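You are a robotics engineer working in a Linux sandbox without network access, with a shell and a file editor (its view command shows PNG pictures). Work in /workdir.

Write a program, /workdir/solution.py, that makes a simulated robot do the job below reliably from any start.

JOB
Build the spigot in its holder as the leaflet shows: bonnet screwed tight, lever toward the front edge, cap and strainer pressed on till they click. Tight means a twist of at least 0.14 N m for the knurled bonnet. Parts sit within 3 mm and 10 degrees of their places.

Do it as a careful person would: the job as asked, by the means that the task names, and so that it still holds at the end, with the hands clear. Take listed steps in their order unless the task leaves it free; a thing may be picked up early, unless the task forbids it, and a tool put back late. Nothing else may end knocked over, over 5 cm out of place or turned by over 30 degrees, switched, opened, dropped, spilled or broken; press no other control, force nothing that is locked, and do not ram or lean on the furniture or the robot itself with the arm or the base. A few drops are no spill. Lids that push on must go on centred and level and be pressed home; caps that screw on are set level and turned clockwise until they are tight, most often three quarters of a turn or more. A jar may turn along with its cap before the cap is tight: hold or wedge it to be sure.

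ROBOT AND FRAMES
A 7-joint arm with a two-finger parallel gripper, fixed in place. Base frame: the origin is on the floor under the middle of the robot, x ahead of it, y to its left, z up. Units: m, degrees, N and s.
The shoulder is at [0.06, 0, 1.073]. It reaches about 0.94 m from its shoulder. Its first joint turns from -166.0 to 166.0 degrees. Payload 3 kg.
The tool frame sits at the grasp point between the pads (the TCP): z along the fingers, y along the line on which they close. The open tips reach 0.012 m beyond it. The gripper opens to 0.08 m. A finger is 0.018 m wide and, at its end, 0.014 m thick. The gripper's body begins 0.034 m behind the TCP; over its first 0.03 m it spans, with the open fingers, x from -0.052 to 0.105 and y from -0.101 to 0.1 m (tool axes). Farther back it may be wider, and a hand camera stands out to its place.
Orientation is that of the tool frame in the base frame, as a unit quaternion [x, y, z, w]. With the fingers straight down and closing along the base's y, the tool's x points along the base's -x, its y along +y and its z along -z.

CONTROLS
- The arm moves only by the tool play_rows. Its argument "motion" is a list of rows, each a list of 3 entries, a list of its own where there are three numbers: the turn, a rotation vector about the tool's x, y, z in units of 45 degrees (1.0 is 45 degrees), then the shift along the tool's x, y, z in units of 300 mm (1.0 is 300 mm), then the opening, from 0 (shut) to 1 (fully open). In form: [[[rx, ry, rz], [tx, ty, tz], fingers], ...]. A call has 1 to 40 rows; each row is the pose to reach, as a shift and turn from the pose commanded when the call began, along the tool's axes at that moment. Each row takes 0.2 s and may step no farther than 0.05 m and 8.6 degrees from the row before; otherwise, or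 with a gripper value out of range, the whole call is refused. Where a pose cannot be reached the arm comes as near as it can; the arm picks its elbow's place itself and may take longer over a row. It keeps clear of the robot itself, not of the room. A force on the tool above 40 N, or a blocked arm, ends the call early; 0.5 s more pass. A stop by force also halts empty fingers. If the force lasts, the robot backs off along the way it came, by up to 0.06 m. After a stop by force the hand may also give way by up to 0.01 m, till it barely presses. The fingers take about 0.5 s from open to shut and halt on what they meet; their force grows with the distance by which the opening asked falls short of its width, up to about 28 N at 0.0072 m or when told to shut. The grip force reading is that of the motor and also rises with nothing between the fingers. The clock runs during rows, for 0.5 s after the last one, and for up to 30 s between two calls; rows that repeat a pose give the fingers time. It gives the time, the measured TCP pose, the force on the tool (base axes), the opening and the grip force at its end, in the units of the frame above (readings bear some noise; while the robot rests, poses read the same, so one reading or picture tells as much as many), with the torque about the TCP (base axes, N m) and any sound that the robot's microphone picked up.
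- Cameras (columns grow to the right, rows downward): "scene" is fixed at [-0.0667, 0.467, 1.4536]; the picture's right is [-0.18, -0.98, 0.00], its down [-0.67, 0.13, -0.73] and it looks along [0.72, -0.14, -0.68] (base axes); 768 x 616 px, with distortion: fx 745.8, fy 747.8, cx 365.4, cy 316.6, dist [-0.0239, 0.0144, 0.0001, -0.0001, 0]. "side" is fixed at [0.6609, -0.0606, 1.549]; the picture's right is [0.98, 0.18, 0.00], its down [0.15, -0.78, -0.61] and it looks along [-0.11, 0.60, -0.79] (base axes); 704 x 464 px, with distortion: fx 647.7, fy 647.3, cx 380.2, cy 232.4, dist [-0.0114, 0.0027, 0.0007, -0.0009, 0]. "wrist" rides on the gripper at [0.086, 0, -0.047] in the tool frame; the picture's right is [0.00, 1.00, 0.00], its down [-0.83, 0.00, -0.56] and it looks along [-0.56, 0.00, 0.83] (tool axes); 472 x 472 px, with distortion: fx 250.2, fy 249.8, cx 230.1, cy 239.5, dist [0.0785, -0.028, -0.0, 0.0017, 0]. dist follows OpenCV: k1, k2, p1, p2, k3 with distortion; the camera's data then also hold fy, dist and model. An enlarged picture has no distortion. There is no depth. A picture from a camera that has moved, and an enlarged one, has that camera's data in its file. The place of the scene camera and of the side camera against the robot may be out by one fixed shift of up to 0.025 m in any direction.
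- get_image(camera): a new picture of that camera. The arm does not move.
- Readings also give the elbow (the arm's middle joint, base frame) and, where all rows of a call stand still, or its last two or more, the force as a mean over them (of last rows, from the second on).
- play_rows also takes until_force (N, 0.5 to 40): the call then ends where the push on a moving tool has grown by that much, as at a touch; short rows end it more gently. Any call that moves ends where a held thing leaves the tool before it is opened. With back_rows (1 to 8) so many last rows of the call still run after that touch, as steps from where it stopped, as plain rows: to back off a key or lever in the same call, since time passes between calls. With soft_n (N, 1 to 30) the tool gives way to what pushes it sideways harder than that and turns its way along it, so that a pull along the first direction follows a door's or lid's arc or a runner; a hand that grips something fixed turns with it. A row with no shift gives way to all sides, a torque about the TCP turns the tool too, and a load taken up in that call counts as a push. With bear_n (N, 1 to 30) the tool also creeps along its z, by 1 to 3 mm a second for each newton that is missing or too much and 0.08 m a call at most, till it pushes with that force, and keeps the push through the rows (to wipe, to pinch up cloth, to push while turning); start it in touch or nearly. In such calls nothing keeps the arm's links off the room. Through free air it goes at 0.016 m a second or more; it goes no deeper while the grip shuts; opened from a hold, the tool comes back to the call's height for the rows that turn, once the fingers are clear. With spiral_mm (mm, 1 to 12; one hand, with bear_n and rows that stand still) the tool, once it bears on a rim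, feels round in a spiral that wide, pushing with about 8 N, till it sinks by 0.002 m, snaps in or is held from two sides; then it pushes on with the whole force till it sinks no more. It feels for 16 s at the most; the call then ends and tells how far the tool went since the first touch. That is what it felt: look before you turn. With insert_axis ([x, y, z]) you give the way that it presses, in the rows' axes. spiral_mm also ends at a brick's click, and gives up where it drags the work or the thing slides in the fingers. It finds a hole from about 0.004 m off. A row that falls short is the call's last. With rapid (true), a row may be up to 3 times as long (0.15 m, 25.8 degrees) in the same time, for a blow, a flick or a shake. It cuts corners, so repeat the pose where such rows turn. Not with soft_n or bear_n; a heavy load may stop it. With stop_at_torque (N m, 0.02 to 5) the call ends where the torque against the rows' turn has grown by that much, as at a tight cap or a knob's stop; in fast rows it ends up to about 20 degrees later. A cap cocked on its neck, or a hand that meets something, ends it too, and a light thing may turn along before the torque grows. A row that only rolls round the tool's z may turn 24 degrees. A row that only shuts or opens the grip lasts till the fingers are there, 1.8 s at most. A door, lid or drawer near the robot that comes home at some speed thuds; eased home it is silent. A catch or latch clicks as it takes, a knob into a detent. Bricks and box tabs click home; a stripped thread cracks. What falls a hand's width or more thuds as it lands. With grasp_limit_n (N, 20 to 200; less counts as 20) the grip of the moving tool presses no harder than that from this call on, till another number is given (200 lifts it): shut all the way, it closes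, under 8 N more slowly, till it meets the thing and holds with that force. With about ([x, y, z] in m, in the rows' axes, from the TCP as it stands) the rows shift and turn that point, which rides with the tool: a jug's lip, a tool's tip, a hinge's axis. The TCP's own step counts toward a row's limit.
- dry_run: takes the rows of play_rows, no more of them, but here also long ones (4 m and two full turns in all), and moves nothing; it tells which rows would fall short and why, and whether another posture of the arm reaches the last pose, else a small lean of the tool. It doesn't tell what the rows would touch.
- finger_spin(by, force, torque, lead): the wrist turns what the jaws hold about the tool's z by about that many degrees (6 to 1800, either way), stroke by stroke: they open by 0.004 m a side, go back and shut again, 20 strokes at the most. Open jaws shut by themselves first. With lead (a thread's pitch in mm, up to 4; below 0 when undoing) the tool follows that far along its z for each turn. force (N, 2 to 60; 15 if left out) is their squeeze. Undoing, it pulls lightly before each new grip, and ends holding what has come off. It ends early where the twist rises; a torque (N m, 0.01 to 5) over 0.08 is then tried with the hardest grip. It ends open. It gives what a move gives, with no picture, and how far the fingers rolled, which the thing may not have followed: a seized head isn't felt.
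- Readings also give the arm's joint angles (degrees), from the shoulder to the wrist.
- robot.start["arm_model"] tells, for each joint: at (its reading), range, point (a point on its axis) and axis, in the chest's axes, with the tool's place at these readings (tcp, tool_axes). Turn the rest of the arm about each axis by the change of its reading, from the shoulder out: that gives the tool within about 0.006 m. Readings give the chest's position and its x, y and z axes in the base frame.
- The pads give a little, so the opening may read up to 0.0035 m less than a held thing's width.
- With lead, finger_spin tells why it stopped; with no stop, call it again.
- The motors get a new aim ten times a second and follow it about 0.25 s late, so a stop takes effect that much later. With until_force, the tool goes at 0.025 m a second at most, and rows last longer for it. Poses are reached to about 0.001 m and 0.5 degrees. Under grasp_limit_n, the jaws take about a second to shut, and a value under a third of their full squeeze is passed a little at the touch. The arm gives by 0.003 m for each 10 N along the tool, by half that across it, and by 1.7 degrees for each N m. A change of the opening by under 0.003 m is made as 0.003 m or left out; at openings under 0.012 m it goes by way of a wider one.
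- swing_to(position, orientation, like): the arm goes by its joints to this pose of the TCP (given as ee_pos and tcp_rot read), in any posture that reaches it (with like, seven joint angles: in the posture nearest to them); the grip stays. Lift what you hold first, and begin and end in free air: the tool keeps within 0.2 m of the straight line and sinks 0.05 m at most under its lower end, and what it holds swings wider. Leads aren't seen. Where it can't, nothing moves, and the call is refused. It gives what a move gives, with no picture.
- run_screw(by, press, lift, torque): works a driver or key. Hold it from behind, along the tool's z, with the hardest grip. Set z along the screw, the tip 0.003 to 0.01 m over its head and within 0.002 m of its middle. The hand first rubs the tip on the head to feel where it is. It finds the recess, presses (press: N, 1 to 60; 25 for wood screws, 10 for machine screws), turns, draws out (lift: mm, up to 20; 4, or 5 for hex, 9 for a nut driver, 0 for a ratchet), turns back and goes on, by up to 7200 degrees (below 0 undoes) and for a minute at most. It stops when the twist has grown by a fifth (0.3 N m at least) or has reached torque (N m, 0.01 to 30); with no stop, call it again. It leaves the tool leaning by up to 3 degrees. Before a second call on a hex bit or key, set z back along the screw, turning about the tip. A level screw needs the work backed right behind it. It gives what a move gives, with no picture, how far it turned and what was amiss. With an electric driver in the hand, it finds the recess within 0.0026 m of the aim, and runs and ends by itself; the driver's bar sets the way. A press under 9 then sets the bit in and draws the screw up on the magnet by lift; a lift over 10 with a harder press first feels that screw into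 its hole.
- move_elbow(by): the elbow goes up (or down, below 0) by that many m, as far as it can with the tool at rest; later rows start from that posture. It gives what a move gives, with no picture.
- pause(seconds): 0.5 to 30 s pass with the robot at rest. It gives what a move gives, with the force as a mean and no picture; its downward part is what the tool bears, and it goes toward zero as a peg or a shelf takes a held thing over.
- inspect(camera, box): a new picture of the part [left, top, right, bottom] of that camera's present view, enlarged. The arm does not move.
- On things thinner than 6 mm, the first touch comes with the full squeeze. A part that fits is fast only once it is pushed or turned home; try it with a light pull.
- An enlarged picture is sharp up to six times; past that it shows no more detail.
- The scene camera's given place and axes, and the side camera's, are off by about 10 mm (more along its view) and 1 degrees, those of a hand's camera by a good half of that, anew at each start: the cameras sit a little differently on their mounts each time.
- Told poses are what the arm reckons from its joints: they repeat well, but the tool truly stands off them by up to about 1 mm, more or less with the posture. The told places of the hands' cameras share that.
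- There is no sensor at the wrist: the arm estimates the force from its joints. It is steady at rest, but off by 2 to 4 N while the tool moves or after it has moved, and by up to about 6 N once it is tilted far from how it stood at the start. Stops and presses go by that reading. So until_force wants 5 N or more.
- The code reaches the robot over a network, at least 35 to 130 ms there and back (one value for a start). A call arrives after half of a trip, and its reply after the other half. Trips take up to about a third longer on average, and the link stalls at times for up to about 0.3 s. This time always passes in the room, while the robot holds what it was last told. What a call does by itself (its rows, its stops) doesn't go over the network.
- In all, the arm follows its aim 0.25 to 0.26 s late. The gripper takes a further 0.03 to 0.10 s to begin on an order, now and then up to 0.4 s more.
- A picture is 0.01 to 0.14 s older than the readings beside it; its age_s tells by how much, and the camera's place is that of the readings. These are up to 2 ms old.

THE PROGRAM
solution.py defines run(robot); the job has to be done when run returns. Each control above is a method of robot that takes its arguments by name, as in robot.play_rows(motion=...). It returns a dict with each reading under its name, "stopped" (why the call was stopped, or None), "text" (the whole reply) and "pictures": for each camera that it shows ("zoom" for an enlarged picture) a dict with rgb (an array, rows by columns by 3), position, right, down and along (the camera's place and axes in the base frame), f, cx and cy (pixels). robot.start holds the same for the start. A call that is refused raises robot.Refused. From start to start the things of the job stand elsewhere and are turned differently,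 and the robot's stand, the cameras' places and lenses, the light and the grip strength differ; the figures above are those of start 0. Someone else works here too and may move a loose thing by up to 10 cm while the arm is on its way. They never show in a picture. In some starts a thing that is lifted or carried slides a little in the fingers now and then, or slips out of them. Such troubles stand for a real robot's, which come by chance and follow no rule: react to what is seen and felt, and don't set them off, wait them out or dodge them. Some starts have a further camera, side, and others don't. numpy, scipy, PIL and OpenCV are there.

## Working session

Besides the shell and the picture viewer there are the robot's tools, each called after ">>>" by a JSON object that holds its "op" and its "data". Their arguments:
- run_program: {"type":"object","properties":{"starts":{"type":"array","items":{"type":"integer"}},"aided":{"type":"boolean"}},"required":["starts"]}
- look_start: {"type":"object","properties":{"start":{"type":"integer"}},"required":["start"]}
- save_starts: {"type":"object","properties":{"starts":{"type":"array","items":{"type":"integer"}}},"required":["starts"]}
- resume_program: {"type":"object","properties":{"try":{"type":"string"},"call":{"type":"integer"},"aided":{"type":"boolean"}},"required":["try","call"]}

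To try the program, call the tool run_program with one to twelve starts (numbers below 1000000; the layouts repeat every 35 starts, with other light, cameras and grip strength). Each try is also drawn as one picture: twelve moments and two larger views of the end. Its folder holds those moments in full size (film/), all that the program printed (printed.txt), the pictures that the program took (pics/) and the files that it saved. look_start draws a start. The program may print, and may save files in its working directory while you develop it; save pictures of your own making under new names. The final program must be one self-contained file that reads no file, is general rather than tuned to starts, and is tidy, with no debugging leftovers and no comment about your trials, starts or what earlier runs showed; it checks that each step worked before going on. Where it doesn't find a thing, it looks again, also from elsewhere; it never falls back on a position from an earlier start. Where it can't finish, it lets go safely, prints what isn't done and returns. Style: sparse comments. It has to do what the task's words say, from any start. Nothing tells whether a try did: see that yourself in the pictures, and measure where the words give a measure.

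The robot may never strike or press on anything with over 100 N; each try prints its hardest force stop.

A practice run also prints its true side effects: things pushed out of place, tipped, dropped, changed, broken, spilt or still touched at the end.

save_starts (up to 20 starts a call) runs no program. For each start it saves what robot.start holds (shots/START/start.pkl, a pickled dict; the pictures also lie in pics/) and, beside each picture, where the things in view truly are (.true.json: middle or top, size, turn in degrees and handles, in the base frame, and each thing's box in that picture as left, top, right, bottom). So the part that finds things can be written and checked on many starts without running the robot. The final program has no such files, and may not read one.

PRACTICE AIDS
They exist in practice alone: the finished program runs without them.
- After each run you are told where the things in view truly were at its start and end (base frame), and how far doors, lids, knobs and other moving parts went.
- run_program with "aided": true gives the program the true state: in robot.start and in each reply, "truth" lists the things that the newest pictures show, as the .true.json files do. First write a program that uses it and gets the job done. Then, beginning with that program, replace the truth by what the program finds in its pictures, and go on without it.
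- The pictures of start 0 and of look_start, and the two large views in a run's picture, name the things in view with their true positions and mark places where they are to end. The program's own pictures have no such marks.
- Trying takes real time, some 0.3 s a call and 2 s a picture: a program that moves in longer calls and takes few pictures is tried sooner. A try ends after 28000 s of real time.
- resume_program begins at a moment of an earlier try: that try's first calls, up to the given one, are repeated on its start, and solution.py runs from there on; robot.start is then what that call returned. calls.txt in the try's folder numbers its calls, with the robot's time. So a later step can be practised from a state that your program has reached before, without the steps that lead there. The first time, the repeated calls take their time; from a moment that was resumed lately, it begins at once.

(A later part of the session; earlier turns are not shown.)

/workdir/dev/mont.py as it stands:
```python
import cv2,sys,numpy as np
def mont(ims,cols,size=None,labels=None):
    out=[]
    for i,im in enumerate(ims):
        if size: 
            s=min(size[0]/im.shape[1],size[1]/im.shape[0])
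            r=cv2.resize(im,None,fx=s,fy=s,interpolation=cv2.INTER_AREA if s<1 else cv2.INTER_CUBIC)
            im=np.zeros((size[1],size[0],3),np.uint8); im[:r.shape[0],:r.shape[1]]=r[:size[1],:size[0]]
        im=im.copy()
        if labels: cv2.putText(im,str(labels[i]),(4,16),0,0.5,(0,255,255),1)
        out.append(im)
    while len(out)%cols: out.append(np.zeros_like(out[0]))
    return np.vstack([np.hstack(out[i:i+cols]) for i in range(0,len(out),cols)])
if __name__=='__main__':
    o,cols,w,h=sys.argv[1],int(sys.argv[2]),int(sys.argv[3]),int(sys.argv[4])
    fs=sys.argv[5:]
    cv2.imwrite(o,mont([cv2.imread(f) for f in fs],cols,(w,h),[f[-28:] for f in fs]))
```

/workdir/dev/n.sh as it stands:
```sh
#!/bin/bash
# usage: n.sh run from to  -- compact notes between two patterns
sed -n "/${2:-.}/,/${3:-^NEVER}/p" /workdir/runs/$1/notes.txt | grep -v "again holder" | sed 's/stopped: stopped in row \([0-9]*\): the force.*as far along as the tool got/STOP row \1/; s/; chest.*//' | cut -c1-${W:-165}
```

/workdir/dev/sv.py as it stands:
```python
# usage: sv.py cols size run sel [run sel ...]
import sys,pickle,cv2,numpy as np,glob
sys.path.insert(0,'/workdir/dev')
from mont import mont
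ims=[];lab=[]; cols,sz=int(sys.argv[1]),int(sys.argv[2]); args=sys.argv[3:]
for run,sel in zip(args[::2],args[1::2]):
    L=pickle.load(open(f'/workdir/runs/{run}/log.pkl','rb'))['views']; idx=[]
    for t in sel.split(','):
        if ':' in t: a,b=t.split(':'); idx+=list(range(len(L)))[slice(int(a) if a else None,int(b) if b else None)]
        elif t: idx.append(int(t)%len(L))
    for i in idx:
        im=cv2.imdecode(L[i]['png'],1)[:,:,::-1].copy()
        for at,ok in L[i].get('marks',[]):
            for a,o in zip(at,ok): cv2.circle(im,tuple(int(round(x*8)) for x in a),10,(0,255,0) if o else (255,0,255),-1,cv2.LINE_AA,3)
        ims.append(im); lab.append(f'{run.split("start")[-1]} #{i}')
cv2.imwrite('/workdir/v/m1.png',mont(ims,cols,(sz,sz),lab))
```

```bash
cd /workdir && W=190 dev/n.sh 056_start20 "holder" "DONE prepare" | head -70; echo; W=190 dev/n.sh 056_start23 "rest" "DONE prepare" | head -70; cat dev/t46.py dev/st.py
```

```text
c5 holder [432.84 562.97 749.95 | 0.2 -0.3 0.6] 0.83
c7 calibration 1 2 [4.31 3.12 9.87 | -0.1 0.2 -0.1] [433.36 557.24 739.60 | -0.0 -0.0 0.6] 0.24
c7 bench [-3.2, -1.4, 46.0]
c10 rest [567.7 643.1 739.5 | z 0.000 0.000 1.000 yaw 171.1] 0.84
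c11 seal on rest [-0.06 56.12 14.81 | -0.7 -0.1 -0.0] 0.85 #6
c12 gasket on rest [0.2 -0.3 21.8 | z 1.000 0.004 -0.001 yaw -179.9] 0.59 #7
c13 strainer on rest [-15.2 -57.9 18.2 | z 0.999 0.008 -0.051 yaw 180.0] 0.58 #8
c14 spot [155.00 -135.00 14.00 | 0.0 0.0 -0.6] cap 0.90 #9
c15 spot [145.00 -45.00 14.00 | 0.0 0.0 -0.6] lever 0.82 #10
c16 spot [0.00 115.00 14.00 | 0.0 0.0 -0.6] bonnet 0.78 #11
c17 spot [-50.00 -170.00 14.00 | 0.0 0.0 -0.6] core 0.76 #12
c18 spot [-220.00 45.00 14.00 | 0.0 0.0 -0.6] body 0.74 #13
c19 spot [25.00 -225.00 14.00 | 0.0 0.0 -0.6] None 0 #14
c20 spot [-35.00 -80.00 14.00 | 0.0 0.0 -0.6] None 0 #15
c21 spot [65.00 -235.00 14.00 | 0.0 0.0 -0.6] None 0 #16
c22 spot [-65.00 -215.00 14.00 | 0.0 0.0 -0.6] None 0 #17
c26 spot [-195.00 -145.00 14.00 | 0.0 0.0 -0.6] liner 0.82 #19
c28 calibration 2 2 [3.62 3.12 9.78 | -0.1 0.6 -0.2] [433.50 555.42 739.58 | 0.0 -0.0 0.6] 0.61
c31 calibration 3 2 [3.79 3.17 9.85 | -0.1 0.6 0.0] [433.51 554.93 739.33 | -0.0 -0.1 0.4] 0.79
c34 calibration 4 2 [3.82 3.17 9.89 | -0.2 0.6 0.0] [433.44 554.93 739.31 | -0.0 -0.1 0.4] 0.76
c34 DONE survey
c34 hemmed in seal
c34 seal plan lean 28 roll 3 G [-0.8 -1.4 9.9 | z 0.242 0.420 -0.875 yaw -120.0] 25.70
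c37    stayed 0.12 [0.6, -0.2, 0.1] moved 0.70 [2.8, -1.2, 0.1]
c37 seal lies [578.83 696.87 754.48 | -0.7 0.1 -9.4] 0.71 change [2.79 -1.24 0.14 | 0.0 0.1 -0.5] #23
c37 blocker None
c37 DONE prepare
c56 in hand [0.2 -0.2 35.4 | z -0.000 0.001 -1.000 yaw 164.8] 0.76 change [0.0, -0.0, 0.0] [0.0, 0.0, -0.0] open 32.80 23.00 #29
c59 in hand [0.1 -0.2 35.4 | z -0.001 -0.000 -1.000 yaw 164.8] 0.75 change [-0.1, 0.0, -0.0] [-0.1, 0.0, 0.0] open 32.80 23.20 #30
c59 body inserted [0.03 0.11 0.02 | 0.0 0.2 -0.2] [1.4, -0.2, -0.4] False
c63 body on base [0.12 0.18 -0.15 | 0.0 0.1 -0.2] 0.86 #32
c63 DONE body
c63 liner plan lean 10 roll -40 G [-0.1 0.6 29.4 | z 0.045 -0.168 -0.985 yaw -75.0] 26.00
c66    stayed 0.85 [-0.2, -0.5, 0.4] moved 0.85 [-0.2, -0.5, 0.4]
c66 liner lies [239.1 402.0 739.0 | z 0.001 0.001 1.000 yaw 94.1] 0.85 change [-0.2 -0.5 0.5 | z 0.000 0.001 1.000 yaw 90.0] #33
c66 liner plan lean 10 roll -40 G [0.6 0.1 29.4 | z -0.168 -0.045 -0.985 yaw -165.0] 26.00
c69    stayed 0.86 [-0.2, 0.2, 0.2] moved 0.86 [-0.2, 0.2, 0.2]
c69 liner lies [238.9 401.8 739.2 | z 0.001 -0.000 1.000 yaw 94.3] 0.85 change [-0.20 0.24 0.24 | 0.1 -0.0 0.2] #34
c73 in hand [-4.1 -0.0 29.2 | z 0.170 -0.004 -0.985 yaw -165.2] 0.79 change [0.1, -0.1, -0.2] [0.1, 0.5, 0.0] open 24.80 23.30 #35
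c73 liner deliver lean 10 roll -46 drop 17.5
c75 in hand [-4.1 -0.0 29.1 | z 0.172 -0.005 -0.985 yaw -165.3] 0.76 change [0.1, 0.0, -0.1] [-0.0, -0.1, -0.0] open 24.80 22.70 #36
c77    again body [-0.04 0.32 0.01 | 0.0 0.0 -0.1] 0.79 #38
c79 in hand [-4.7 -0.1 32.7 | z 0.177 -0.001 -0.984 yaw -165.0] 0.74 change [-0.7, -0.1, 3.6] [0.2, -0.3, 0.2] open 24.60 22.20 #39
c81    STOP row 9 [-0.6, -0.1, 0.8]
c82 in hand [-4.8 -0.1 32.8 | z 0.178 -0.001 -0.984 yaw -165.1] 0.77 change [-0.1, 0.0, 0.0] [-0.0, -0.1, -0.1] open 24.60 23.20 #40
c82 liner inserted [0.41 -0.27 25.63 | 0.2 -0.1 -0.2] [-0.6, -0.1, 0.8] False
c86    again body [0.08 -0.24 -0.00 | -0.0 0.0 0.1] 0.72 #42
c87 liner on base [0.4 0.5 25.6 | z 0.003 0.001 1.000 yaw 89.8] 0.78 #43
c87 liner press lean 0 roll -34
c90    again body [-0.16 0.03 0.00 | 0.0 -0.0 0.1] 0.71 #45
c92    push -28.3 lag 0.2 [-0.4, 0.2, 0.6] [-0.1, 0.1, 26.0] False
c93    push -26.0 lag 1.6 [-1.4, -0.2, 3.5] [-0.1, 0.3, 24.9] False
c94    push -24.9 lag 4.0 [-2.1, -1.5, 8.5] [-0.1, 0.5, 24.8] False
c95    push -24.8 lag 6.3 [-1.4, -1.5, 11.6] [-0.2, 0.5, 24.6] False
c96    push -24.6 lag 8.3 [-3.3, -1.8, 16.1] [-0.2, 0.3, 24.1] False
c97    push -24.1 lag 9.0 [-2.0, -0.6, 17.5] [-0.4, 0.3, 22.3] False
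c98    push -22.2 lag 10.8 [-2.7, -1.4, 19.9] [-0.4, 0.2, 21.6] False
c99    push -21.5 lag 10.6 [-3.2, -1.1, 19.2] [-0.5, 0.1, 18.9] False
c100    push -18.8 lag 10.3 [-2.8, -2.0, 19.1] [-0.1, -0.1, 16.1] False
c101    push -16.1 lag 11.0 [-2.5, -1.8, 19.2] [-0.0, 0.1, 14.3] False
c102    push -14.3 lag 10.6 [-2.6, -1.7, 19.0] [-0.2, 0.1, 11.4] False
c103    push -11.4 lag 10.6 [-2.7, -2.3, 20.0] [-0.0, 0.1, 8.9] False
c104    push -8.9 lag 10.7 [-3.0, -1.8, 20.0] [-0.1, 0.2, 6.5] False
c105    push -6.5 lag 10.5 [-2.4, -1.7, 19.8] [-0.2, 0.4, 3.8] False
c106    push -3.8 lag 10.4 [-2.5, -1.7, 20.3] [-0.4, 0.4, 1.2] False
c107    push -1.1 lag 12.8 [-4.5, -1.9, 24.7] [-0.3, 0.4, 1.1] False
c108    push -1.1 lag 15.3 [-3.2, -1.0, 27.4] [-0.3, 0.4, 1.1] False
c112    again body [-0.21 -0.37 -0.00 | 0.0 0.0 -0.1] 0.68 #47
c113 liner on base [0.1 0.1 2.4 | z 0.009 0.006 1.000 yaw 89.9] 0.68 #48
c113 liner felt 1.05 seen 2.38

c11 rest [493.1 602.2 739.5 | z 0.000 0.000 1.000 yaw 158.1] 0.52
c12 spot [-45.00 -140.00 14.00 | 0.0 0.0 0.8] body 0.77 #6
c13 spot [-80.00 -35.00 14.00 | 0.0 0.0 0.8] core 0.76 #7
c14 spot [70.00 -95.00 14.00 | 0.0 0.0 0.8] lever 0.87 #8
c15 spot [95.00 -5.00 14.00 | 0.0 0.0 0.8] None 0 #9
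c16 spot [35.00 -145.00 14.00 | 0.0 0.0 0.8] cap 0.90 #10
c17 spot [135.00 115.00 14.00 | 0.0 0.0 0.8] seal 0.51 #11
c18 spot [126.46 108.72 2.37 | 0.0 0.0 0.8] seal 0.50 #12
c19 spot [120.00 60.00 14.00 | 0.0 0.0 0.8] gasket 0.67 #13
c20 spot [106.66 53.50 15.84 | 0.0 0.0 0.8] gasket 0.67 #14
c21 spot [65.00 -10.00 14.00 | 0.0 0.0 0.8] strainer 0.55 #15
c22 spot [84.79 0.07 11.49 | 0.0 0.0 0.8] strainer 0.60 #16
c23 spot [190.00 -85.00 14.00 | 0.0 0.0 0.8] liner 0.70 #17
c24 spot [206.79 -86.74 16.98 | 0.0 0.0 0.8] liner 0.69 #18
c28 spot [-130.00 25.00 14.00 | 0.0 0.0 0.8] bonnet 0.77 #20
c30 calibration 2 2 [0.64 -4.05 -1.75 | 0.0 -0.1 0.0] [385.58 553.95 739.40 | 0.1 -0.0 -0.8] 0.51
c33 calibration 3 2 [0.28 -4.06 -1.76 | -0.0 -0.1 -0.2] [385.20 554.21 739.52 | 0.1 -0.0 -0.7] 0.79
c36 calibration 4 2 [0.25 -4.02 -1.74 | 0.0 -0.1 -0.2] [385.26 554.20 739.58 | 0.0 -0.0 -0.6] 0.81
c36 DONE survey
c36 hemmed in seal
c36 blocker None
c36 DONE prepare
# offline walk through the whole plan from a surveyed state
exec(open('dev/st.py').read())
def walk(room):
    pl=Planner(room); out=[]; built=[]; lean=lambda T: round(between(-Z,T[:3,2]))
    def aside(n):
        r=pl.plan_aside(n,room.poses[n],DOWN)
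        if r is None: return False
        del room.poses[n]; c,g,st=pl.leave(n,r.grasp,r.width,pl.free_spots(n)); room.poses[n]=st; pl.used.append(st); out.append(f'ASIDE {n} {lean(r.lying@r.grasp)}'); return True
    def make_room(n):
        for _ in range(4):
            if aside(n): return True
            o=pl.blocker(n,[o for o in PARTS if o in room.poses and o not in built and o!=n],DOWN); pl.crowded.append(room.poses[n][:3,3])
            if o is None or not aside(o): break
        out.append(f'STUCK {n}'); return False
    for n in list(hemmed_in(room,DOWN)): make_room(n)
    for n,p in PARTS.items():
        seat=room.poses[p.base]@p.seat
        for _ in range(4):
            if n not in room.poses: out.append(n[:3]+'?'); break
            r=pl.plan(n,room.poses[n],seat,DOWN)
            if r is not None:
                del room.poses[n]; g,drop=pl.deliver(n,seat,inv(r.grasp),r.width)
                out.append(f'{n[:3]} {lean(r.lying@r.grasp)}>{lean(g@r.grasp)}'+('' if r.width==p.grips[0].width else f'w{r.width:.0f}')+('' if drop==p.drop else f'd{drop:.0f}')); break
            if not make_room(n): break
        else: out.append('LOOP')
        room.poses[n]=seat; built.append(n)
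        for press in PRESSES.get(n,[]): e=pl.pressing(n,press,seat,p.drop); out[-1]+=' pNONE' if e is None else f' p{lean(e)}'
    return '|'.join(out)
def surveyed(run):
    if os.path.exists(f'runs/{run}/state_survey.pkl'): return state(run,'survey')
    c=[int(l.split()[0][1:]) for l in open(f'runs/{run}/notes.txt') if ' calibration ' in l][-1]
    L=pickle.load(open(f'runs/{run}/log.pkl','rb'))['views']; i=[k for k,v in enumerate(L) if v['call']>c][0]
    return at_view(run,i)[0]
if __name__=='__main__':
    for run in sys.argv[1:]:
        t=time.time(); print(run[9:],walk(surveyed(run)),f'{time.time()-t:.0f}s',flush=True)
exec(open('dev/lib.py').read())
def note(*a): pass
def state(run, tag):
    d=pickle.load(open(f'runs/{run}/state_{tag}.pkl','rb')); room=Room(Joints(d['start'])); room.level=d['level']; room.poses.update(d['poses']); return room
def at_view(run, i, tag='prepare'):
    room=state(run,tag); v=pickle.load(open(f'runs/{run}/log.pkl','rb'))['views'][i]; room.poses.clear(); room.poses.update(v['poses']); return room, v
```

```bash
cd /workdir && cat src/c_parts.py | head -215
```

```text
# ---------------------------------------------------------------- the things of the job
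# The holder's x runs from spout to shank and its y away from the front edge. Round parts lie along their z.

ALONG_X = turn(Y, 90)
FLOOR = 34.1
SHANK = shift(z=17.55) @ ALONG_X
RINGS = dict(seal=(5.46, 12.87, 2.35, 1.0), gasket=(8.4, 15.88, 3.05, 1.22))
ARROW = [(-19.2, -27, 56.3), (-6.05, -32.1, 56.3), (-6.05, -21.9, 56.3)]


def holder_shape():
    s = Shape(3.0)
    w, l, top = 21.8, 33.83, 55.85
    s.box((-32, 32), (-56, 56), (0, 8))
    s.box((-w, w), (-l, l), (8, FLOOR))
    for j in (-1, 1):
        s.prism([(-FLOOR, j * l), (-top, j * l), (-top, j * 19.6), (2 - top, j * 17.6), (-FLOOR, j * 17.6)], -w, w, ALONG_X)
        s.line((-w, j * 19.6, top), (-w, j * l, top), (w, j * l, top), (w, j * 19.6, top), (-w, j * 19.6, top))
        s.line((-17.8, j * 17.6, top - 2), (17.8, j * 17.6, top - 2))
        s.line((-17.8, j * 17.6, FLOOR), (17.8, j * 17.6, FLOOR))
        s.line((-w, j * l, 8), (w, j * l, 8))
        s.line((j * w, -l, 8), (j * w, l, 8))
        s.line((j * w, -8.75, FLOOR), (j * w, 8.75, FLOOR))
        for i in (-1, 1):
            s.box((i * 17.8, i * w), (j * 8.75, j * 17.6), (FLOOR, top - 0.5))
            s.line((i * w, j * l, 8), (i * w, j * l, top))
            for x in (17.8, w):
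                s.line((i * x, j * 8.75, FLOOR), (i * x, j * 8.75, top - 3))
            s.circle(3.16, 8.75, shift(i * 20.05, j * 45.05))
    s.line(*ARROW, ARROW[0])
    return s.finished((0, 0, 36))


def shank_shape():
    s = Shape(1.0)
    s.tube(0, 8.02, 27.05, 60.6, SHANK)
    s.tube(0, 6.5, 60, 62.1, SHANK, outlined=False)
    for r, x in (8.02, 60.65), (6.53, 62.1):
        s.circle(r, x, SHANK)
    return s.finished(apply(SHANK, (0, 0, 58)))


def body_shape():
    s = Shape()
    s.add(shank_shape(), np.eye(4))
    s.tube(13.4, 17.05, 0.7, 35)
    s.tube(0, 16, 0, 2.5, outlined=False)
    s.tube(14.7, 16.7, 30, 35.55, outlined=False)
    s.tube(0, 8, 15, 24, SHANK, outlined=False)
    s.tube(0, 15.8, 24.1, 27.05, SHANK)
    s.tube(0, 7.5, -40, -16, SHANK)
    s.tube(0, 7.5, 3, 22, shift(x=-43), outlined=False)
    for r, z in (16.75, 35.55), (14.67, 35.55), (13.4, 34.2), (17.05, 0.7):
        s.circle(r, z)
    for x in (24.1, 27.05):
        s.circle(15.8, x, SHANK)
    return s.finished((0, 0, 25))


def liner_shape():
    s = Shape()
    s.tube(10.35, 13.02, 0.8, 29.5)
    for r, z in (13.02, 29.9), (11.2, 29.95), (10.35, 29.2), (13.02, 0.8), (11.2, 0.05), (10.35, 0.8):
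        s.circle(r, z)
    for angle in (0, 90, 180, 270):
        s.port(13.02, 3.42, 15, angle)
    return s.finished((0, 0, 18))


def core_shape():
    s = Shape(1.0)
    s.tube(0, 10.02, 1, 29.9)
    s.tube(0, 5, 29.9, 44.35)
    s.box((-3.9, 3.9), (-2.8, 2.8), (44, 56.9))
    s.tube(0, 2.62, 56.9, 65.25)
    s.tube(0, 1.8, 65, 66.05, outlined=False)
    for r, z in (10.02, 1), (9.7, 29.9), (5, 29.9), (5, 44.35), (2.62, 65.25), (1.8, 66.05):
        s.circle(r, z)
    for k in (-1, 1):
        a, b = 3.9 * k, 2.8 * k
        s.line((a, -b, 46), (a, -b, 56.9), (a, b, 56.9))
        s.line((a, b, 46), (a, b, 56.9), (-a, b, 56.9))
        s.port(10.02, 3.9, 14.9, 90 * k)
    return s.finished((0, 0, 35))


def ring_shape(name, width=99.0):
    """The rings are soft: between the fingers they are only so wide along their y."""
    inner, outer, half, lead = RINGS[name]
    squeeze = max(1 - width / 2 / outer, 0)
    s, T = Shape(), np.diag([1 + squeeze / 7, 1 - squeeze, 1, 1])
    s.lathe([(inner, lead - half), (inner + lead, -half), (outer, -half), (outer, half), (inner + lead, half), (inner, half - lead)], T)
    s.barrels += [(T, outer, -half, half)] * 3
    for k in (-1, 1):
        for r, z in (outer, half), (inner + lead, half), (inner, half - lead):
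            s.circle(r, k * z, T)
    return s.finished((0, 0, 0))


def bonnet_shape():
    s = Shape()
    s.tube(5.53, 20.75, 12, 20.05)
    s.tube(17.5, 21, 0.2, 12)
    for r, z in (20.72, 20.05), (5.53, 20.05), (21, 0.3):
        s.circle(r, z)
    return s.finished((0, 0, 15))


def lever_shape():
    s = Shape()
    s.box((-6, 6), (-51, -4), (0, 12))
    for k in (-1, 1):
        s.box((k * 4.5, k * 9.9), (-5, 5), (0, 12))
        s.prism([(-9.9, k * 3.4), (9.9, k * 3.4), (9.3, k * 6), (5.5, k * 9.8), (-5.5, k * 9.8), (-9.3, k * 6)], 0, 12)
    for z in (0.1, 12):
        for k in (-1, 1):
            s.line((k * 5.98, -48, z), (k * 5.98, -9.93, z), (k * 9.32, -6.6, z))
            s.line((k * 9.94, -4, z), (k * 9.94, 3, z))
            s.line((k * 3.4, -51.7, z), (k * 5.6, -49.6, z))
            s.line((k * 6, 8.9, z), (k * 9, 5.9, z))
        s.line((-2.5, -52.05, z), (2.5, -52.05, z))
        s.line((-3, 9.85, z), (3, 9.85, z))
    s.line((-4.47, -3.38, 12), (4.47, -3.38, 12), (4.47, 3.38, 12), (-4.47, 3.38, 12), (-4.47, -3.38, 12))
    return s.finished((0, -12, 9))


def cap_shape():
    s = Shape(1.0)
    s.tube(0, 8.52, 0.05, 12.4)
    s.lathe([(0, 12.4), (8.5, 12.4), (6, 14.9), (0, 14.9)])
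    for r, z in (8.52, 0.05), (8.52, 12.4), (6, 14.9):
        s.circle(r, z)
    return s.finished((0, 0, 9))


def strainer_shape():
    s = Shape()
    s.tube(8.35, 11.48, 0.05, 16)
    s.tube(0, 10.52, 16, 37)
    s.lathe([(0, 37), (10.5, 37), (7.5, 40), (0, 40)])
    for r, z in (11.45, 0), (9.67, 0), (8.35, 1.3), (11.45, 16), (7.55, 40):
        s.circle(r, z)
    return s.finished((0, 0, 14))


def rest_shape():
    s = Shape(4.0)
    s.box((-24, 24), (-80, 80), (0, 5))
    for z in (0, 5):
        s.line((-24, -80, z), (24, -80, z), (24, 80, z), (-24, 80, z), (-24, -80, z))
    s.tube(0, 8, 5, 12.5, shift(y=56), outlined=False)
    for k in (-1, 1):
        s.box((k * 3.7, k * 7.5), (-13.75, 13.75), (5, 13.5))
        s.box((-3.3, 3.3), (k * 13.5, k * 17), (5, 13))
        s.box((-13.5, 13.5), (k * 9.7 - 56, k * 12.8 - 56), (5, 10))
    return s.finished((0, 0, 5))


def bottle_shape():
    s = Shape(3.0)
    s.lathe([(0, 0), (29, 0), (29, 100), (17, 145), (0, 145)])
    s.circle(13.5, 145)
    return s.finished((0, 0, 70))


def leaflet_shape():
    """A wall that leans back from the leaflet's front edge."""
    s = Shape()
    s.prism([(0, -5), (-275, 175), (-275, 220), (0, 220)], -650, 260, ALONG_X)
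    return s.finished((0, 0, 0))


def finger_shape(opening):
    s = Shape()
    for k in (-1, 1):
        y = opening / 2
        s.box((-9, 9), (k * y, k * (y + 14)), (-6, 12))
        s.prism([(6, k * (y + 7)), (6, k * (y + 15)), (40, k * (y + 27)), (40, k * (y + 12))], -10.5, 10.5, ALONG_X)
    return s.finished((0, 0, 0))


def pad_shape():
    """The edges that the wrist camera sees of the open fingers."""
    s = Shape(0.8)
    for k in (-1, 1):
        s.line((7.5, k * 43, 10.68), (7.5, k * 50, 10.68))
        s.line((-9, k * 43.5, -5.5), (-9, k * 48, -5.5))
        s.line((8.73, k * 54.33, -4), (8.72, k * 54.26, 8))
        s.line((9, k * 49.36, -4), (8.72, k * 49.49, 8))
    return s.finished((0, 0, 0))


def hand_shape():
    s = Shape()
    s.prism([(17, -34), (28, -90), (-28, -90), (-17, -34)], -102, 102, turn(X, 90))
    s.box((-32, 32), (-102, 102), (-125, -90))
    s.box((-53, -20), (-22, 22), (-86, -42))
    s.box((76, 114), (-19, 19), (-83, -44))
    s.prism([(20, -82), (80, -58), (85, -80), (25, -104)], -10, 10, turn(X, 90))
    s.tube(0, 50, -290, -105, outlined=False)
    return s.finished((0, 0, -60))


SHAPES = dict(holder=holder_shape(), rest=rest_shape(), body=body_shape(), liner=liner_shape(), core=core_shape(),
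              seal=ring_shape("seal"), bonnet=bonnet_shape(), lever=lever_shape(), cap=cap_shape(),
              gasket=ring_shape("gasket"), strainer=strainer_shape(),
              shank=shank_shape(), leaflet=leaflet_shape(), bottle=bottle_shape(), pads=pad_shape())
```

```bash
cd /workdir && W=200 dev/n.sh 056_start14 "DONE cap" "AGAIN" | head -70; echo; W=200 dev/n.sh 056_start21 "DONE cap" "FAILED" | head -70
```

```text
c356 DONE cap
c356 gasket plan lean 21 roll -119 G [-7.8 0.0 2.8 | z 0.940 0.000 -0.342 yaw 180.0] 31.80
c359    stayed 0.75 [0.2, 0.5, 0.6] moved 0.75 [0.2, 0.5, 0.6]
c359 gasket lies [368.0 751.5 761.0 | z -0.982 -0.190 0.002 yaw -166.1] 0.75 change [0.30 0.49 0.64 | -0.0 -0.7 0.0] #149
c359 gasket plan lean 20 roll -119 G [-7.8 0.0 2.8 | z 0.940 0.000 -0.342 yaw 180.0] 31.80
c362    stayed 0.71 [-0.0, 0.1, -0.3] moved 0.71 [-0.0, 0.1, -0.3]
c362 gasket lies [368.2 751.5 761.0 | z -0.982 -0.189 0.003 yaw -166.6] 0.70 change [-0.02 0.06 -0.26 | 0.1 -0.1 0.0] #150
c364    stopped: stopped in row 2: the held thing left the tool; the commanded pose is now the measured one [-0.5, -0.5, 1.8]
c366 in hand [-0.2 0.1 7.9 | z -0.936 -0.001 -0.352 yaw -179.9] 0.83 change [0.0, 0.3, -0.1] [0.0, -0.3, 0.1] open 30.20 2.40 #151
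c366 gasket deliver lean 28 roll 63 drop 20.0
c371 in hand [-0.2 0.1 7.9 | z -0.935 -0.003 -0.354 yaw -179.9] 0.74 change [-0.0, -0.0, -0.0] [-0.1, -0.1, 0.1] open 30.20 2.50 #152
c373    again body [0.11 -0.20 -0.01 | -0.0 -0.0 0.1] 0.57 #154
c375 in hand [-0.2 0.1 7.9 | z -0.935 -0.004 -0.354 yaw 179.9] 0.75 change [-0.0, -0.0, -0.0] [-0.1, -0.0, 0.0] open 30.20 2.80 #155
c376    shank [-0.1, 0.3, -0.6] 0.83 #156
c378    STOP row 9 [2.3, 0.7, -0.7]
c379 in hand [-1.9 0.0 8.0 | z -0.767 -0.019 -0.641 yaw 180.0] 0.70 change [-1.7, -0.0, 0.0] [-0.4, -19.1, 0.7] open 31.40 8.30 #157
c379 gasket inserted [0.0 0.1 26.4 | z -0.335 -0.021 0.942 yaw 0.1] [2.3, 0.7, -0.7] False
c383    again body [-4.10 -0.24 -0.01 | 0.0 0.0 0.2] 0.52 #159
c384 gasket on base [0.3 0.1 27.2 | z -0.172 -0.077 0.982 yaw 19.9] 0.30 #160
c390    again body [-0.04 0.13 -0.01 | 0.0 0.0 0.0] 0.63 #162
c391 gasket on base [-0.2 -0.1 28.5 | z -0.110 -0.240 0.964 yaw 19.0] 0.28 #163
c395    again body [0.07 -0.06 -0.01 | -0.0 0.0 0.1] 0.68 #165
c396 gasket on base [-0.3 -0.1 27.9 | z -0.186 -0.076 0.980 yaw 20.0] 0.33 #166
c400    again body [-0.15 0.06 -0.00 | -0.0 0.0 -0.1] 0.74 #168
c401 gasket on base [-0.2 -0.0 28.2 | z -0.228 -0.093 0.969 yaw 19.9] 0.33 #169
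c401 AGAIN the gasket is not on its base

c384 DONE cap
c384 gasket plan lean 20 roll -93 G [-4.4 1.2 1.6 | z 0.908 -0.243 -0.342 yaw 165.0] 31.80
c387    stayed 0.16 [0.2, 0.6, 0.4] moved 0.77 [1.2, 3.8, 1.1]
c387 gasket lies [433.4 488.3 754.9 | z -0.880 0.475 0.001 yaw -118.6] 0.77 change [1.26 3.83 1.08 | -0.1 -0.0 -0.0] #158
c387 gasket plan lean 20 roll -93 G [-4.4 1.2 1.6 | z 0.908 -0.243 -0.342 yaw 165.0] 31.80
c390    stayed 0.81 [0.1, -0.1, 0.2] moved 0.81 [0.1, -0.1, 0.2]
c390 gasket lies [433.2 488.5 755.1 | z -0.879 0.476 0.001 yaw -118.6] 0.82 change [0.07 -0.15 0.21 | 0.1 0.0 0.0] #159
c392    stopped: stopped in row 2: the held thing left the tool; the commanded pose is now the measured one [-1.2, 1.2, 3.2]
c394 in hand [0.4 -0.0 5.0 | z -0.937 0.001 -0.350 yaw 179.9] 0.78 change [-0.0, 0.0, -0.1] [-0.0, -0.5, -0.0] open 29.20 4.90 #160
c394 gasket deliver lean 32 roll 33 drop 20.0
c399 in hand [0.4 -0.0 5.0 | z -0.937 0.001 -0.350 yaw 179.7] 0.76 change [0.0, 0.0, -0.0] [-0.1, 0.0, -0.0] open 29.20 4.20 #161
c401    again body [-0.31 -0.10 -0.00 | 0.0 0.0 0.0] 0.68 #163
c403 in hand [0.4 -0.0 5.0 | z -0.937 0.001 -0.350 yaw 179.9] 0.75 change [-0.0, -0.0, 0.0] [0.1, -0.0, -0.0] open 29.20 4.20 #164
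c404    shank [0.1, 0.0, 0.1] 0.82 #165
c407 in hand [0.4 0.0 4.9 | z -0.938 0.001 -0.345 yaw 179.9] 0.82 change [0.0, 0.0, -0.1] [0.0, 0.3, -0.0] open 31.40 8.20 #166
c407 gasket inserted [0.24 -0.37 19.51 | 0.1 0.2 0.1] [0.3, -0.9, 0.8] False
c411    again body [-4.19 0.45 -0.00 | 0.0 -0.0 -1.6] 0.38 #168
c412 gasket on base [0.1 0.6 23.6 | z 0.001 0.025 1.000 yaw 25.0] 0.70 #169
c412 gasket press lean 25 roll 38
c415    again body [-0.09 -0.35 -0.01 | 0.0 -0.0 0.7] 0.64 #171
c417    push -27.6 lag 0.2 [0.3, -0.1, -0.3] [25.3, -0.0, -0.3] False
c418    push -25.3 lag 1.0 [0.5, 0.3, -1.4] [23.6, 0.1, -0.3] False
c419    push -23.6 lag 1.0 [2.4, 0.6, -1.6] [21.1, -0.2, -0.7] False
c420    push -21.1 lag 2.6 [6.9, 1.3, -2.5] [20.2, -0.6, -0.8] False
c421    push -20.2 lag 3.6 [9.6, 1.8, -2.8] [18.7, -0.1, -0.7] False
c422    push -18.7 lag 4.4 [9.3, 2.3, -3.9] [17.0, -0.2, -0.7] False
c423    push -17.0 lag 5.4 [11.8, 2.0, -4.8] [15.5, -0.4, -0.8] False
c427    again body [-0.69 0.17 -0.01 | 0.0 0.0 -0.9] 0.62 #173
c428 gasket on base [0.3 0.1 15.9 | z 0.171 0.053 0.984 yaw 25.0] 0.72 #174
c428 gasket felt 15.49 seen 15.95
c428 gasket press lean 25 roll 38
c428    no route [623.1 543.7 840.5 | z -0.347 0.239 -0.907 yaw -173.5] [614.8 542.6 840.6 | z -0.344 0.244 -0.907 yaw -174.4]
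c430    again body [0.10 0.10 -0.01 | -0.0 0.0 -0.2] 0.68 #176
c431 gasket on base [0.2 0.0 15.9 | z 0.171 0.056 0.984 yaw 25.1] 0.71 #177
c431 gasket felt 15.95 seen 15.92
c431 gasket press lean 25 roll 38
c431    no route [623.1 543.7 840.5 | z -0.347 0.239 -0.907 yaw -173.5] [614.8 542.5 840.6 | z -0.343 0.245 -0.907 yaw -174.5]
c433    again body [0.04 -0.00 -0.01 | 0.0 0.0 -0.0] 0.68 #179
c434 gasket on base [0.3 0.1 15.9 | z 0.171 0.056 0.984 yaw 25.1] 0.72 #180
c434 gasket felt 15.92 seen 15.89
c434 gasket press lean 25 roll 38
c434    no route [623.1 543.7 840.5 | z -0.347 0.239 -0.907 yaw -173.5] [614.8 542.5 840.6 | z -0.343 0.245 -0.907 yaw -174.6]
c436    again body [0.04 0.00 -0.01 | 0.0 0.0 -0.0] 0.70 #182
c437 gasket on base [0.3 0.1 15.9 | z 0.172 0.056 0.984 yaw 25.1] 0.71 #183
c437 gasket felt 15.89 seen 15.87
c437    truth [('body', [0.533, 0.555, 0.792], 0.0, 0), ('gasket', [0.579, 0.555, 0.792], 115.0, 80)]
c437 FAILED Traceback (most recent call last):
```

```bash
cd /workdir && W=200 dev/n.sh 056_start25 "DONE cap" "AGAIN the strainer" | head -90
```

```text
c343 DONE cap
c343 gasket plan lean 29 roll -138 G [-7.2 0.0 4.2 | z 0.866 0.000 -0.500 yaw 180.0] 31.80
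c346    stayed 0.12 [0.0, 0.2, 0.1] moved 0.70 [0.1, -5.8, 2.5]
c346 gasket lies [562.2 671.2 760.9 | z -0.954 -0.301 0.005 yaw -164.1] 0.71 change [0.09 -5.77 2.44 | -1.8 1.0 -0.0] #142
c346 gasket plan lean 30 roll -140 G [-7.2 0.0 4.2 | z 0.866 0.000 -0.500 yaw 180.0] 31.80
c349    stayed 0.70 [0.4, -0.1, 0.3] moved 0.70 [0.4, -0.1, 0.3]
c349 gasket lies [561.8 671.2 760.3 | z -0.954 -0.300 0.003 yaw -164.4] 0.71 change [0.54 -0.11 0.40 | 0.1 0.1 0.0] #143
c351    stopped: stopped in row 2: the held thing left the tool; the commanded pose is now the measured one [-0.1, 1.7, -0.2]
c353 AGAIN the fingers caught more than the gasket
c353 gasket plan lean 30 roll -140 G [-6.3 0.0 3.6 | z 0.866 0.000 -0.500 yaw 180.0] 31.80
c355    stayed 0.68 [0.4, -1.1, -0.1] moved 0.68 [0.3, -1.2, -0.1]
c355 gasket lies [561.5 672.3 759.6 | z -0.954 -0.300 0.002 yaw -165.9] 0.67 change [0.70 -1.13 -0.07 | 0.0 0.0 -0.0] #144
c355 gasket plan lean 20 roll -141 G [-5.8 0.0 11.0 | z 0.940 0.000 -0.342 yaw 180.0] 31.80
c358    stayed 0.70 [-0.2, 0.1, 0.1] moved 0.70 [-0.2, 0.1, 0.1]
c358 gasket lies [561.5 672.2 759.9 | z -0.954 -0.299 0.004 yaw -164.2] 0.70 change [-0.29 0.10 0.03 | 0.1 -0.1 0.0] #145
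c362 in hand [8.8 -0.0 8.9 | z -0.936 -0.001 -0.351 yaw -179.7] 0.79 change [-0.0, -0.2, -0.1] [0.1, -0.5, 0.1] open 30.20 2.70 #146
c362 gasket deliver lean 29 roll 43 drop 20.0
c367 in hand [8.8 -0.1 8.9 | z -0.936 0.001 -0.353 yaw -179.6] 0.75 change [-0.0, -0.0, -0.0] [0.1, -0.1, -0.1] open 30.20 2.80 #147
c369    again body [-0.06 0.18 -0.00 | 0.0 0.0 -0.1] 0.71 #149
c371 in hand [8.8 -0.1 8.8 | z -0.935 -0.002 -0.356 yaw -179.3] 0.72 change [-0.0, -0.0, -0.0] [0.0, -0.2, 0.2] open 30.20 2.70 #150
c372    shank [-0.1, -0.2, 0.0] 0.82 #151
c375 in hand [8.8 -0.1 8.8 | z -0.936 -0.002 -0.351 yaw -179.3] 0.67 change [-0.0, -0.0, -0.1] [-0.0, 0.3, 0.0] open 31.20 6.60 #152
c375 gasket inserted [0.30 -0.35 19.52 | -0.1 0.4 -0.0] [-0.1, 3.3, -1.2] False
c379    again body [-3.74 -0.30 -0.01 | 0.0 -0.0 -0.3] 0.58 #154
c380 gasket on base [0.1 0.2 23.1 | z 0.005 0.010 1.000 yaw 19.9] 0.72 #155
c380 gasket press lean 25 roll 45
c383    again body [-0.27 0.11 -0.01 | -0.0 -0.0 0.0] 0.59 #157
c385    push -26.8 lag 0.2 [0.1, -0.3, -0.3] [24.5, -0.2, 0.2] False
c386    push -24.5 lag -0.1 [1.5, 1.8, 1.1] [21.7, -0.1, -0.2] False
c387    push -21.7 lag 1.0 [2.9, 2.3, 1.1] [20.3, 0.0, -0.2] False
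c388    push -20.3 lag 1.0 [5.4, 1.4, -0.6] [17.8, 0.7, -0.3] False
c389    push -17.8 lag 0.0 [1.5, 1.9, 0.2] [14.3, 1.0, -0.4] False
c390    push -14.3 lag 0.5 [0.9, 3.0, 0.1] [12.3, 0.4, -0.2] False
c391    push -12.3 lag 1.3 [4.3, 3.9, -3.4] [10.6, 0.0, -0.5] False
c392    push -10.6 lag 2.7 [6.1, 2.8, -3.4] [9.5, 0.1, -0.6] False
c393    push -9.5 lag 3.9 [8.1, 2.8, -3.9] [8.2, 0.4, -0.9] False
c394    push -8.2 lag 4.5 [10.3, 2.1, -3.4] [6.3, 0.6, -0.8] False
c398    again body [-0.78 0.25 -0.01 | -0.0 -0.0 -0.7] 0.57 #159
c399 gasket on base [0.3 0.1 7.2 | z 0.154 0.047 0.987 yaw 19.9] 0.69 #160
c399 gasket felt 6.29 seen 7.16
c399 gasket press lean 0 roll 56
c402    again body [-0.03 -0.08 0.00 | 0.0 -0.0 0.0] 0.62 #162
c404    push -11.4 lag 0.6 [-0.8, 0.1, -1.0] [9.5, 0.5, -0.7] False
c405    push -9.5 lag 0.1 [0.8, 2.2, -2.8] [6.5, 0.2, -0.6] False
c406    push -6.5 lag 0.8 [0.9, 2.3, -1.8] [4.7, 0.2, -0.6] False
c407    push -4.7 lag 0.1 [2.7, 0.3, -1.8] [1.5, 0.7, -0.8] False
c408    push -1.5 lag 0.8 [4.1, 1.1, -2.8] [-0.3, 0.5, -0.7] False
c409    push 0.3 lag 3.3 [9.5, 1.7, -3.0] [-0.3, 0.3, -0.7] False
c410    push 0.3 lag 5.7 [13.7, 2.6, -4.2] [-0.4, 0.2, -0.6] False
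c411    push 0.4 lag 8.2 [17.7, 0.9, -2.9] [-0.4, 0.3, -0.5] False
c415    again body [-0.02 0.38 0.00 | 0.0 0.0 -0.0] 0.61 #164
c416 gasket on base [-0.0 -0.0 -0.1 | z -0.215 0.102 0.971 yaw 20.7] 0.17 #165
c421    again body [-0.10 0.08 -0.00 | -0.0 -0.0 -0.3] 0.57 #167
c422 gasket on base [-0.2 0.4 0.2 | z 0.003 0.006 1.000 yaw 19.9] 0.63 #168
c422 gasket felt -0.38 seen 0.20
c422    truth [('body', [0.433, 0.605, 0.792], 0.0, 0), ('gasket', [0.463, 0.605, 0.792], 90.0, 90)]
c422 DONE gasket
c422 strainer plan lean 10 roll -26 G [-3.2 0.0 13.6 | z 0.985 -0.000 -0.174 yaw -0.0] 23.00
c425    stayed 0.09 [0.2, -0.3, 0.1] moved 0.58 [-0.9, -2.6, 0.1]
c425 strainer lies [394.0 493.3 751.1 | z -0.173 -0.983 -0.060 yaw 81.4] 0.59 change [-0.91 -2.56 0.10 | -0.2 3.4 -0.0] #169
c425 strainer plan lean 13 roll -27 G [-3.2 0.0 13.6 | z 0.985 -0.000 -0.174 yaw -0.0] 23.00
c428    stayed 0.73 [0.2, -0.1, 0.3] moved 0.73 [0.2, -0.1, 0.3]
c428 strainer lies [393.8 493.0 751.2 | z -0.166 -0.985 -0.049 yaw 81.9] 0.73 change [0.20 -0.14 0.31 | -0.4 -0.6 -0.0] #170
c432 in hand [-12.5 -0.3 6.0 | z 0.982 0.009 -0.186 yaw 0.4] 0.67 change [0.1, -0.2, 0.0] [0.1, 0.1, 1.1] open 22.10 32.20 #171
c432 strainer deliver lean 12 roll -127 drop 0.0
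c436 in hand [-12.5 -0.3 6.0 | z 0.982 0.008 -0.186 yaw 0.4] 0.60 change [-0.0, -0.0, 0.0] [-0.0, -0.0, -0.1] open 22.10 31.60 #172
c438    again body [0.09 0.24 -0.00 | -0.0 -0.0 -0.2] 0.37 #174
c440 in hand [-12.6 -0.3 6.0 | z 0.983 0.007 -0.185 yaw 0.4] 0.65 change [-0.0, 0.1, -0.1] [-0.0, -0.1, -0.1] open 22.10 32.10 #175
c441    shank [0.0, 0.0, 0.0] 0.00 #176
c444 in hand [-12.5 -0.3 6.0 | z 0.983 0.008 -0.181 yaw 0.4] 0.65 change [0.0, -0.0, -0.0] [0.0, -0.2, 0.0] open 22.10 32.40 #177
c444 strainer inserted [-0.56 -0.47 0.94 | 0.0 0.2 -0.1] [3.3, 3.5, 2.2] False
c448    again body [0.51 -0.16 -0.00 | -0.0 -0.0 0.5] 0.42 #179
c449 strainer on base [-0.38 -0.25 8.47 | 0.3 1.4 -5.1] 0.34 #180
c452    again body [-0.03 0.08 -0.00 | -0.0 0.0 -1.0] 0.60 #182
c453 strainer on base [-0.22 0.45 8.73 | -2.4 1.8 -5.1] 0.28 #183
c457    again body [-0.20 -0.17 0.00 | 0.0 0.0 0.8] 0.70 #185
c458 strainer on base [0.01 -0.19 7.49 | 1.3 1.5 -5.1] 0.21 #186
c462    again body [-0.01 -0.08 0.00 | 0.0 0.0 0.1] 0.68 #188
c463 strainer on base [-0.04 0.13 8.48 | 0.9 1.1 -5.1] 0.27 #189
c463 AGAIN the strainer is not on its base
```

```bash
cd /workdir && OMP_NUM_THREADS=1 python3 dev/sv.py 4 400 056_start14 155,157,160,163 056_start21 166,169,174,177 056_start25 175,177,180,183
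```

```text
(no output)
```

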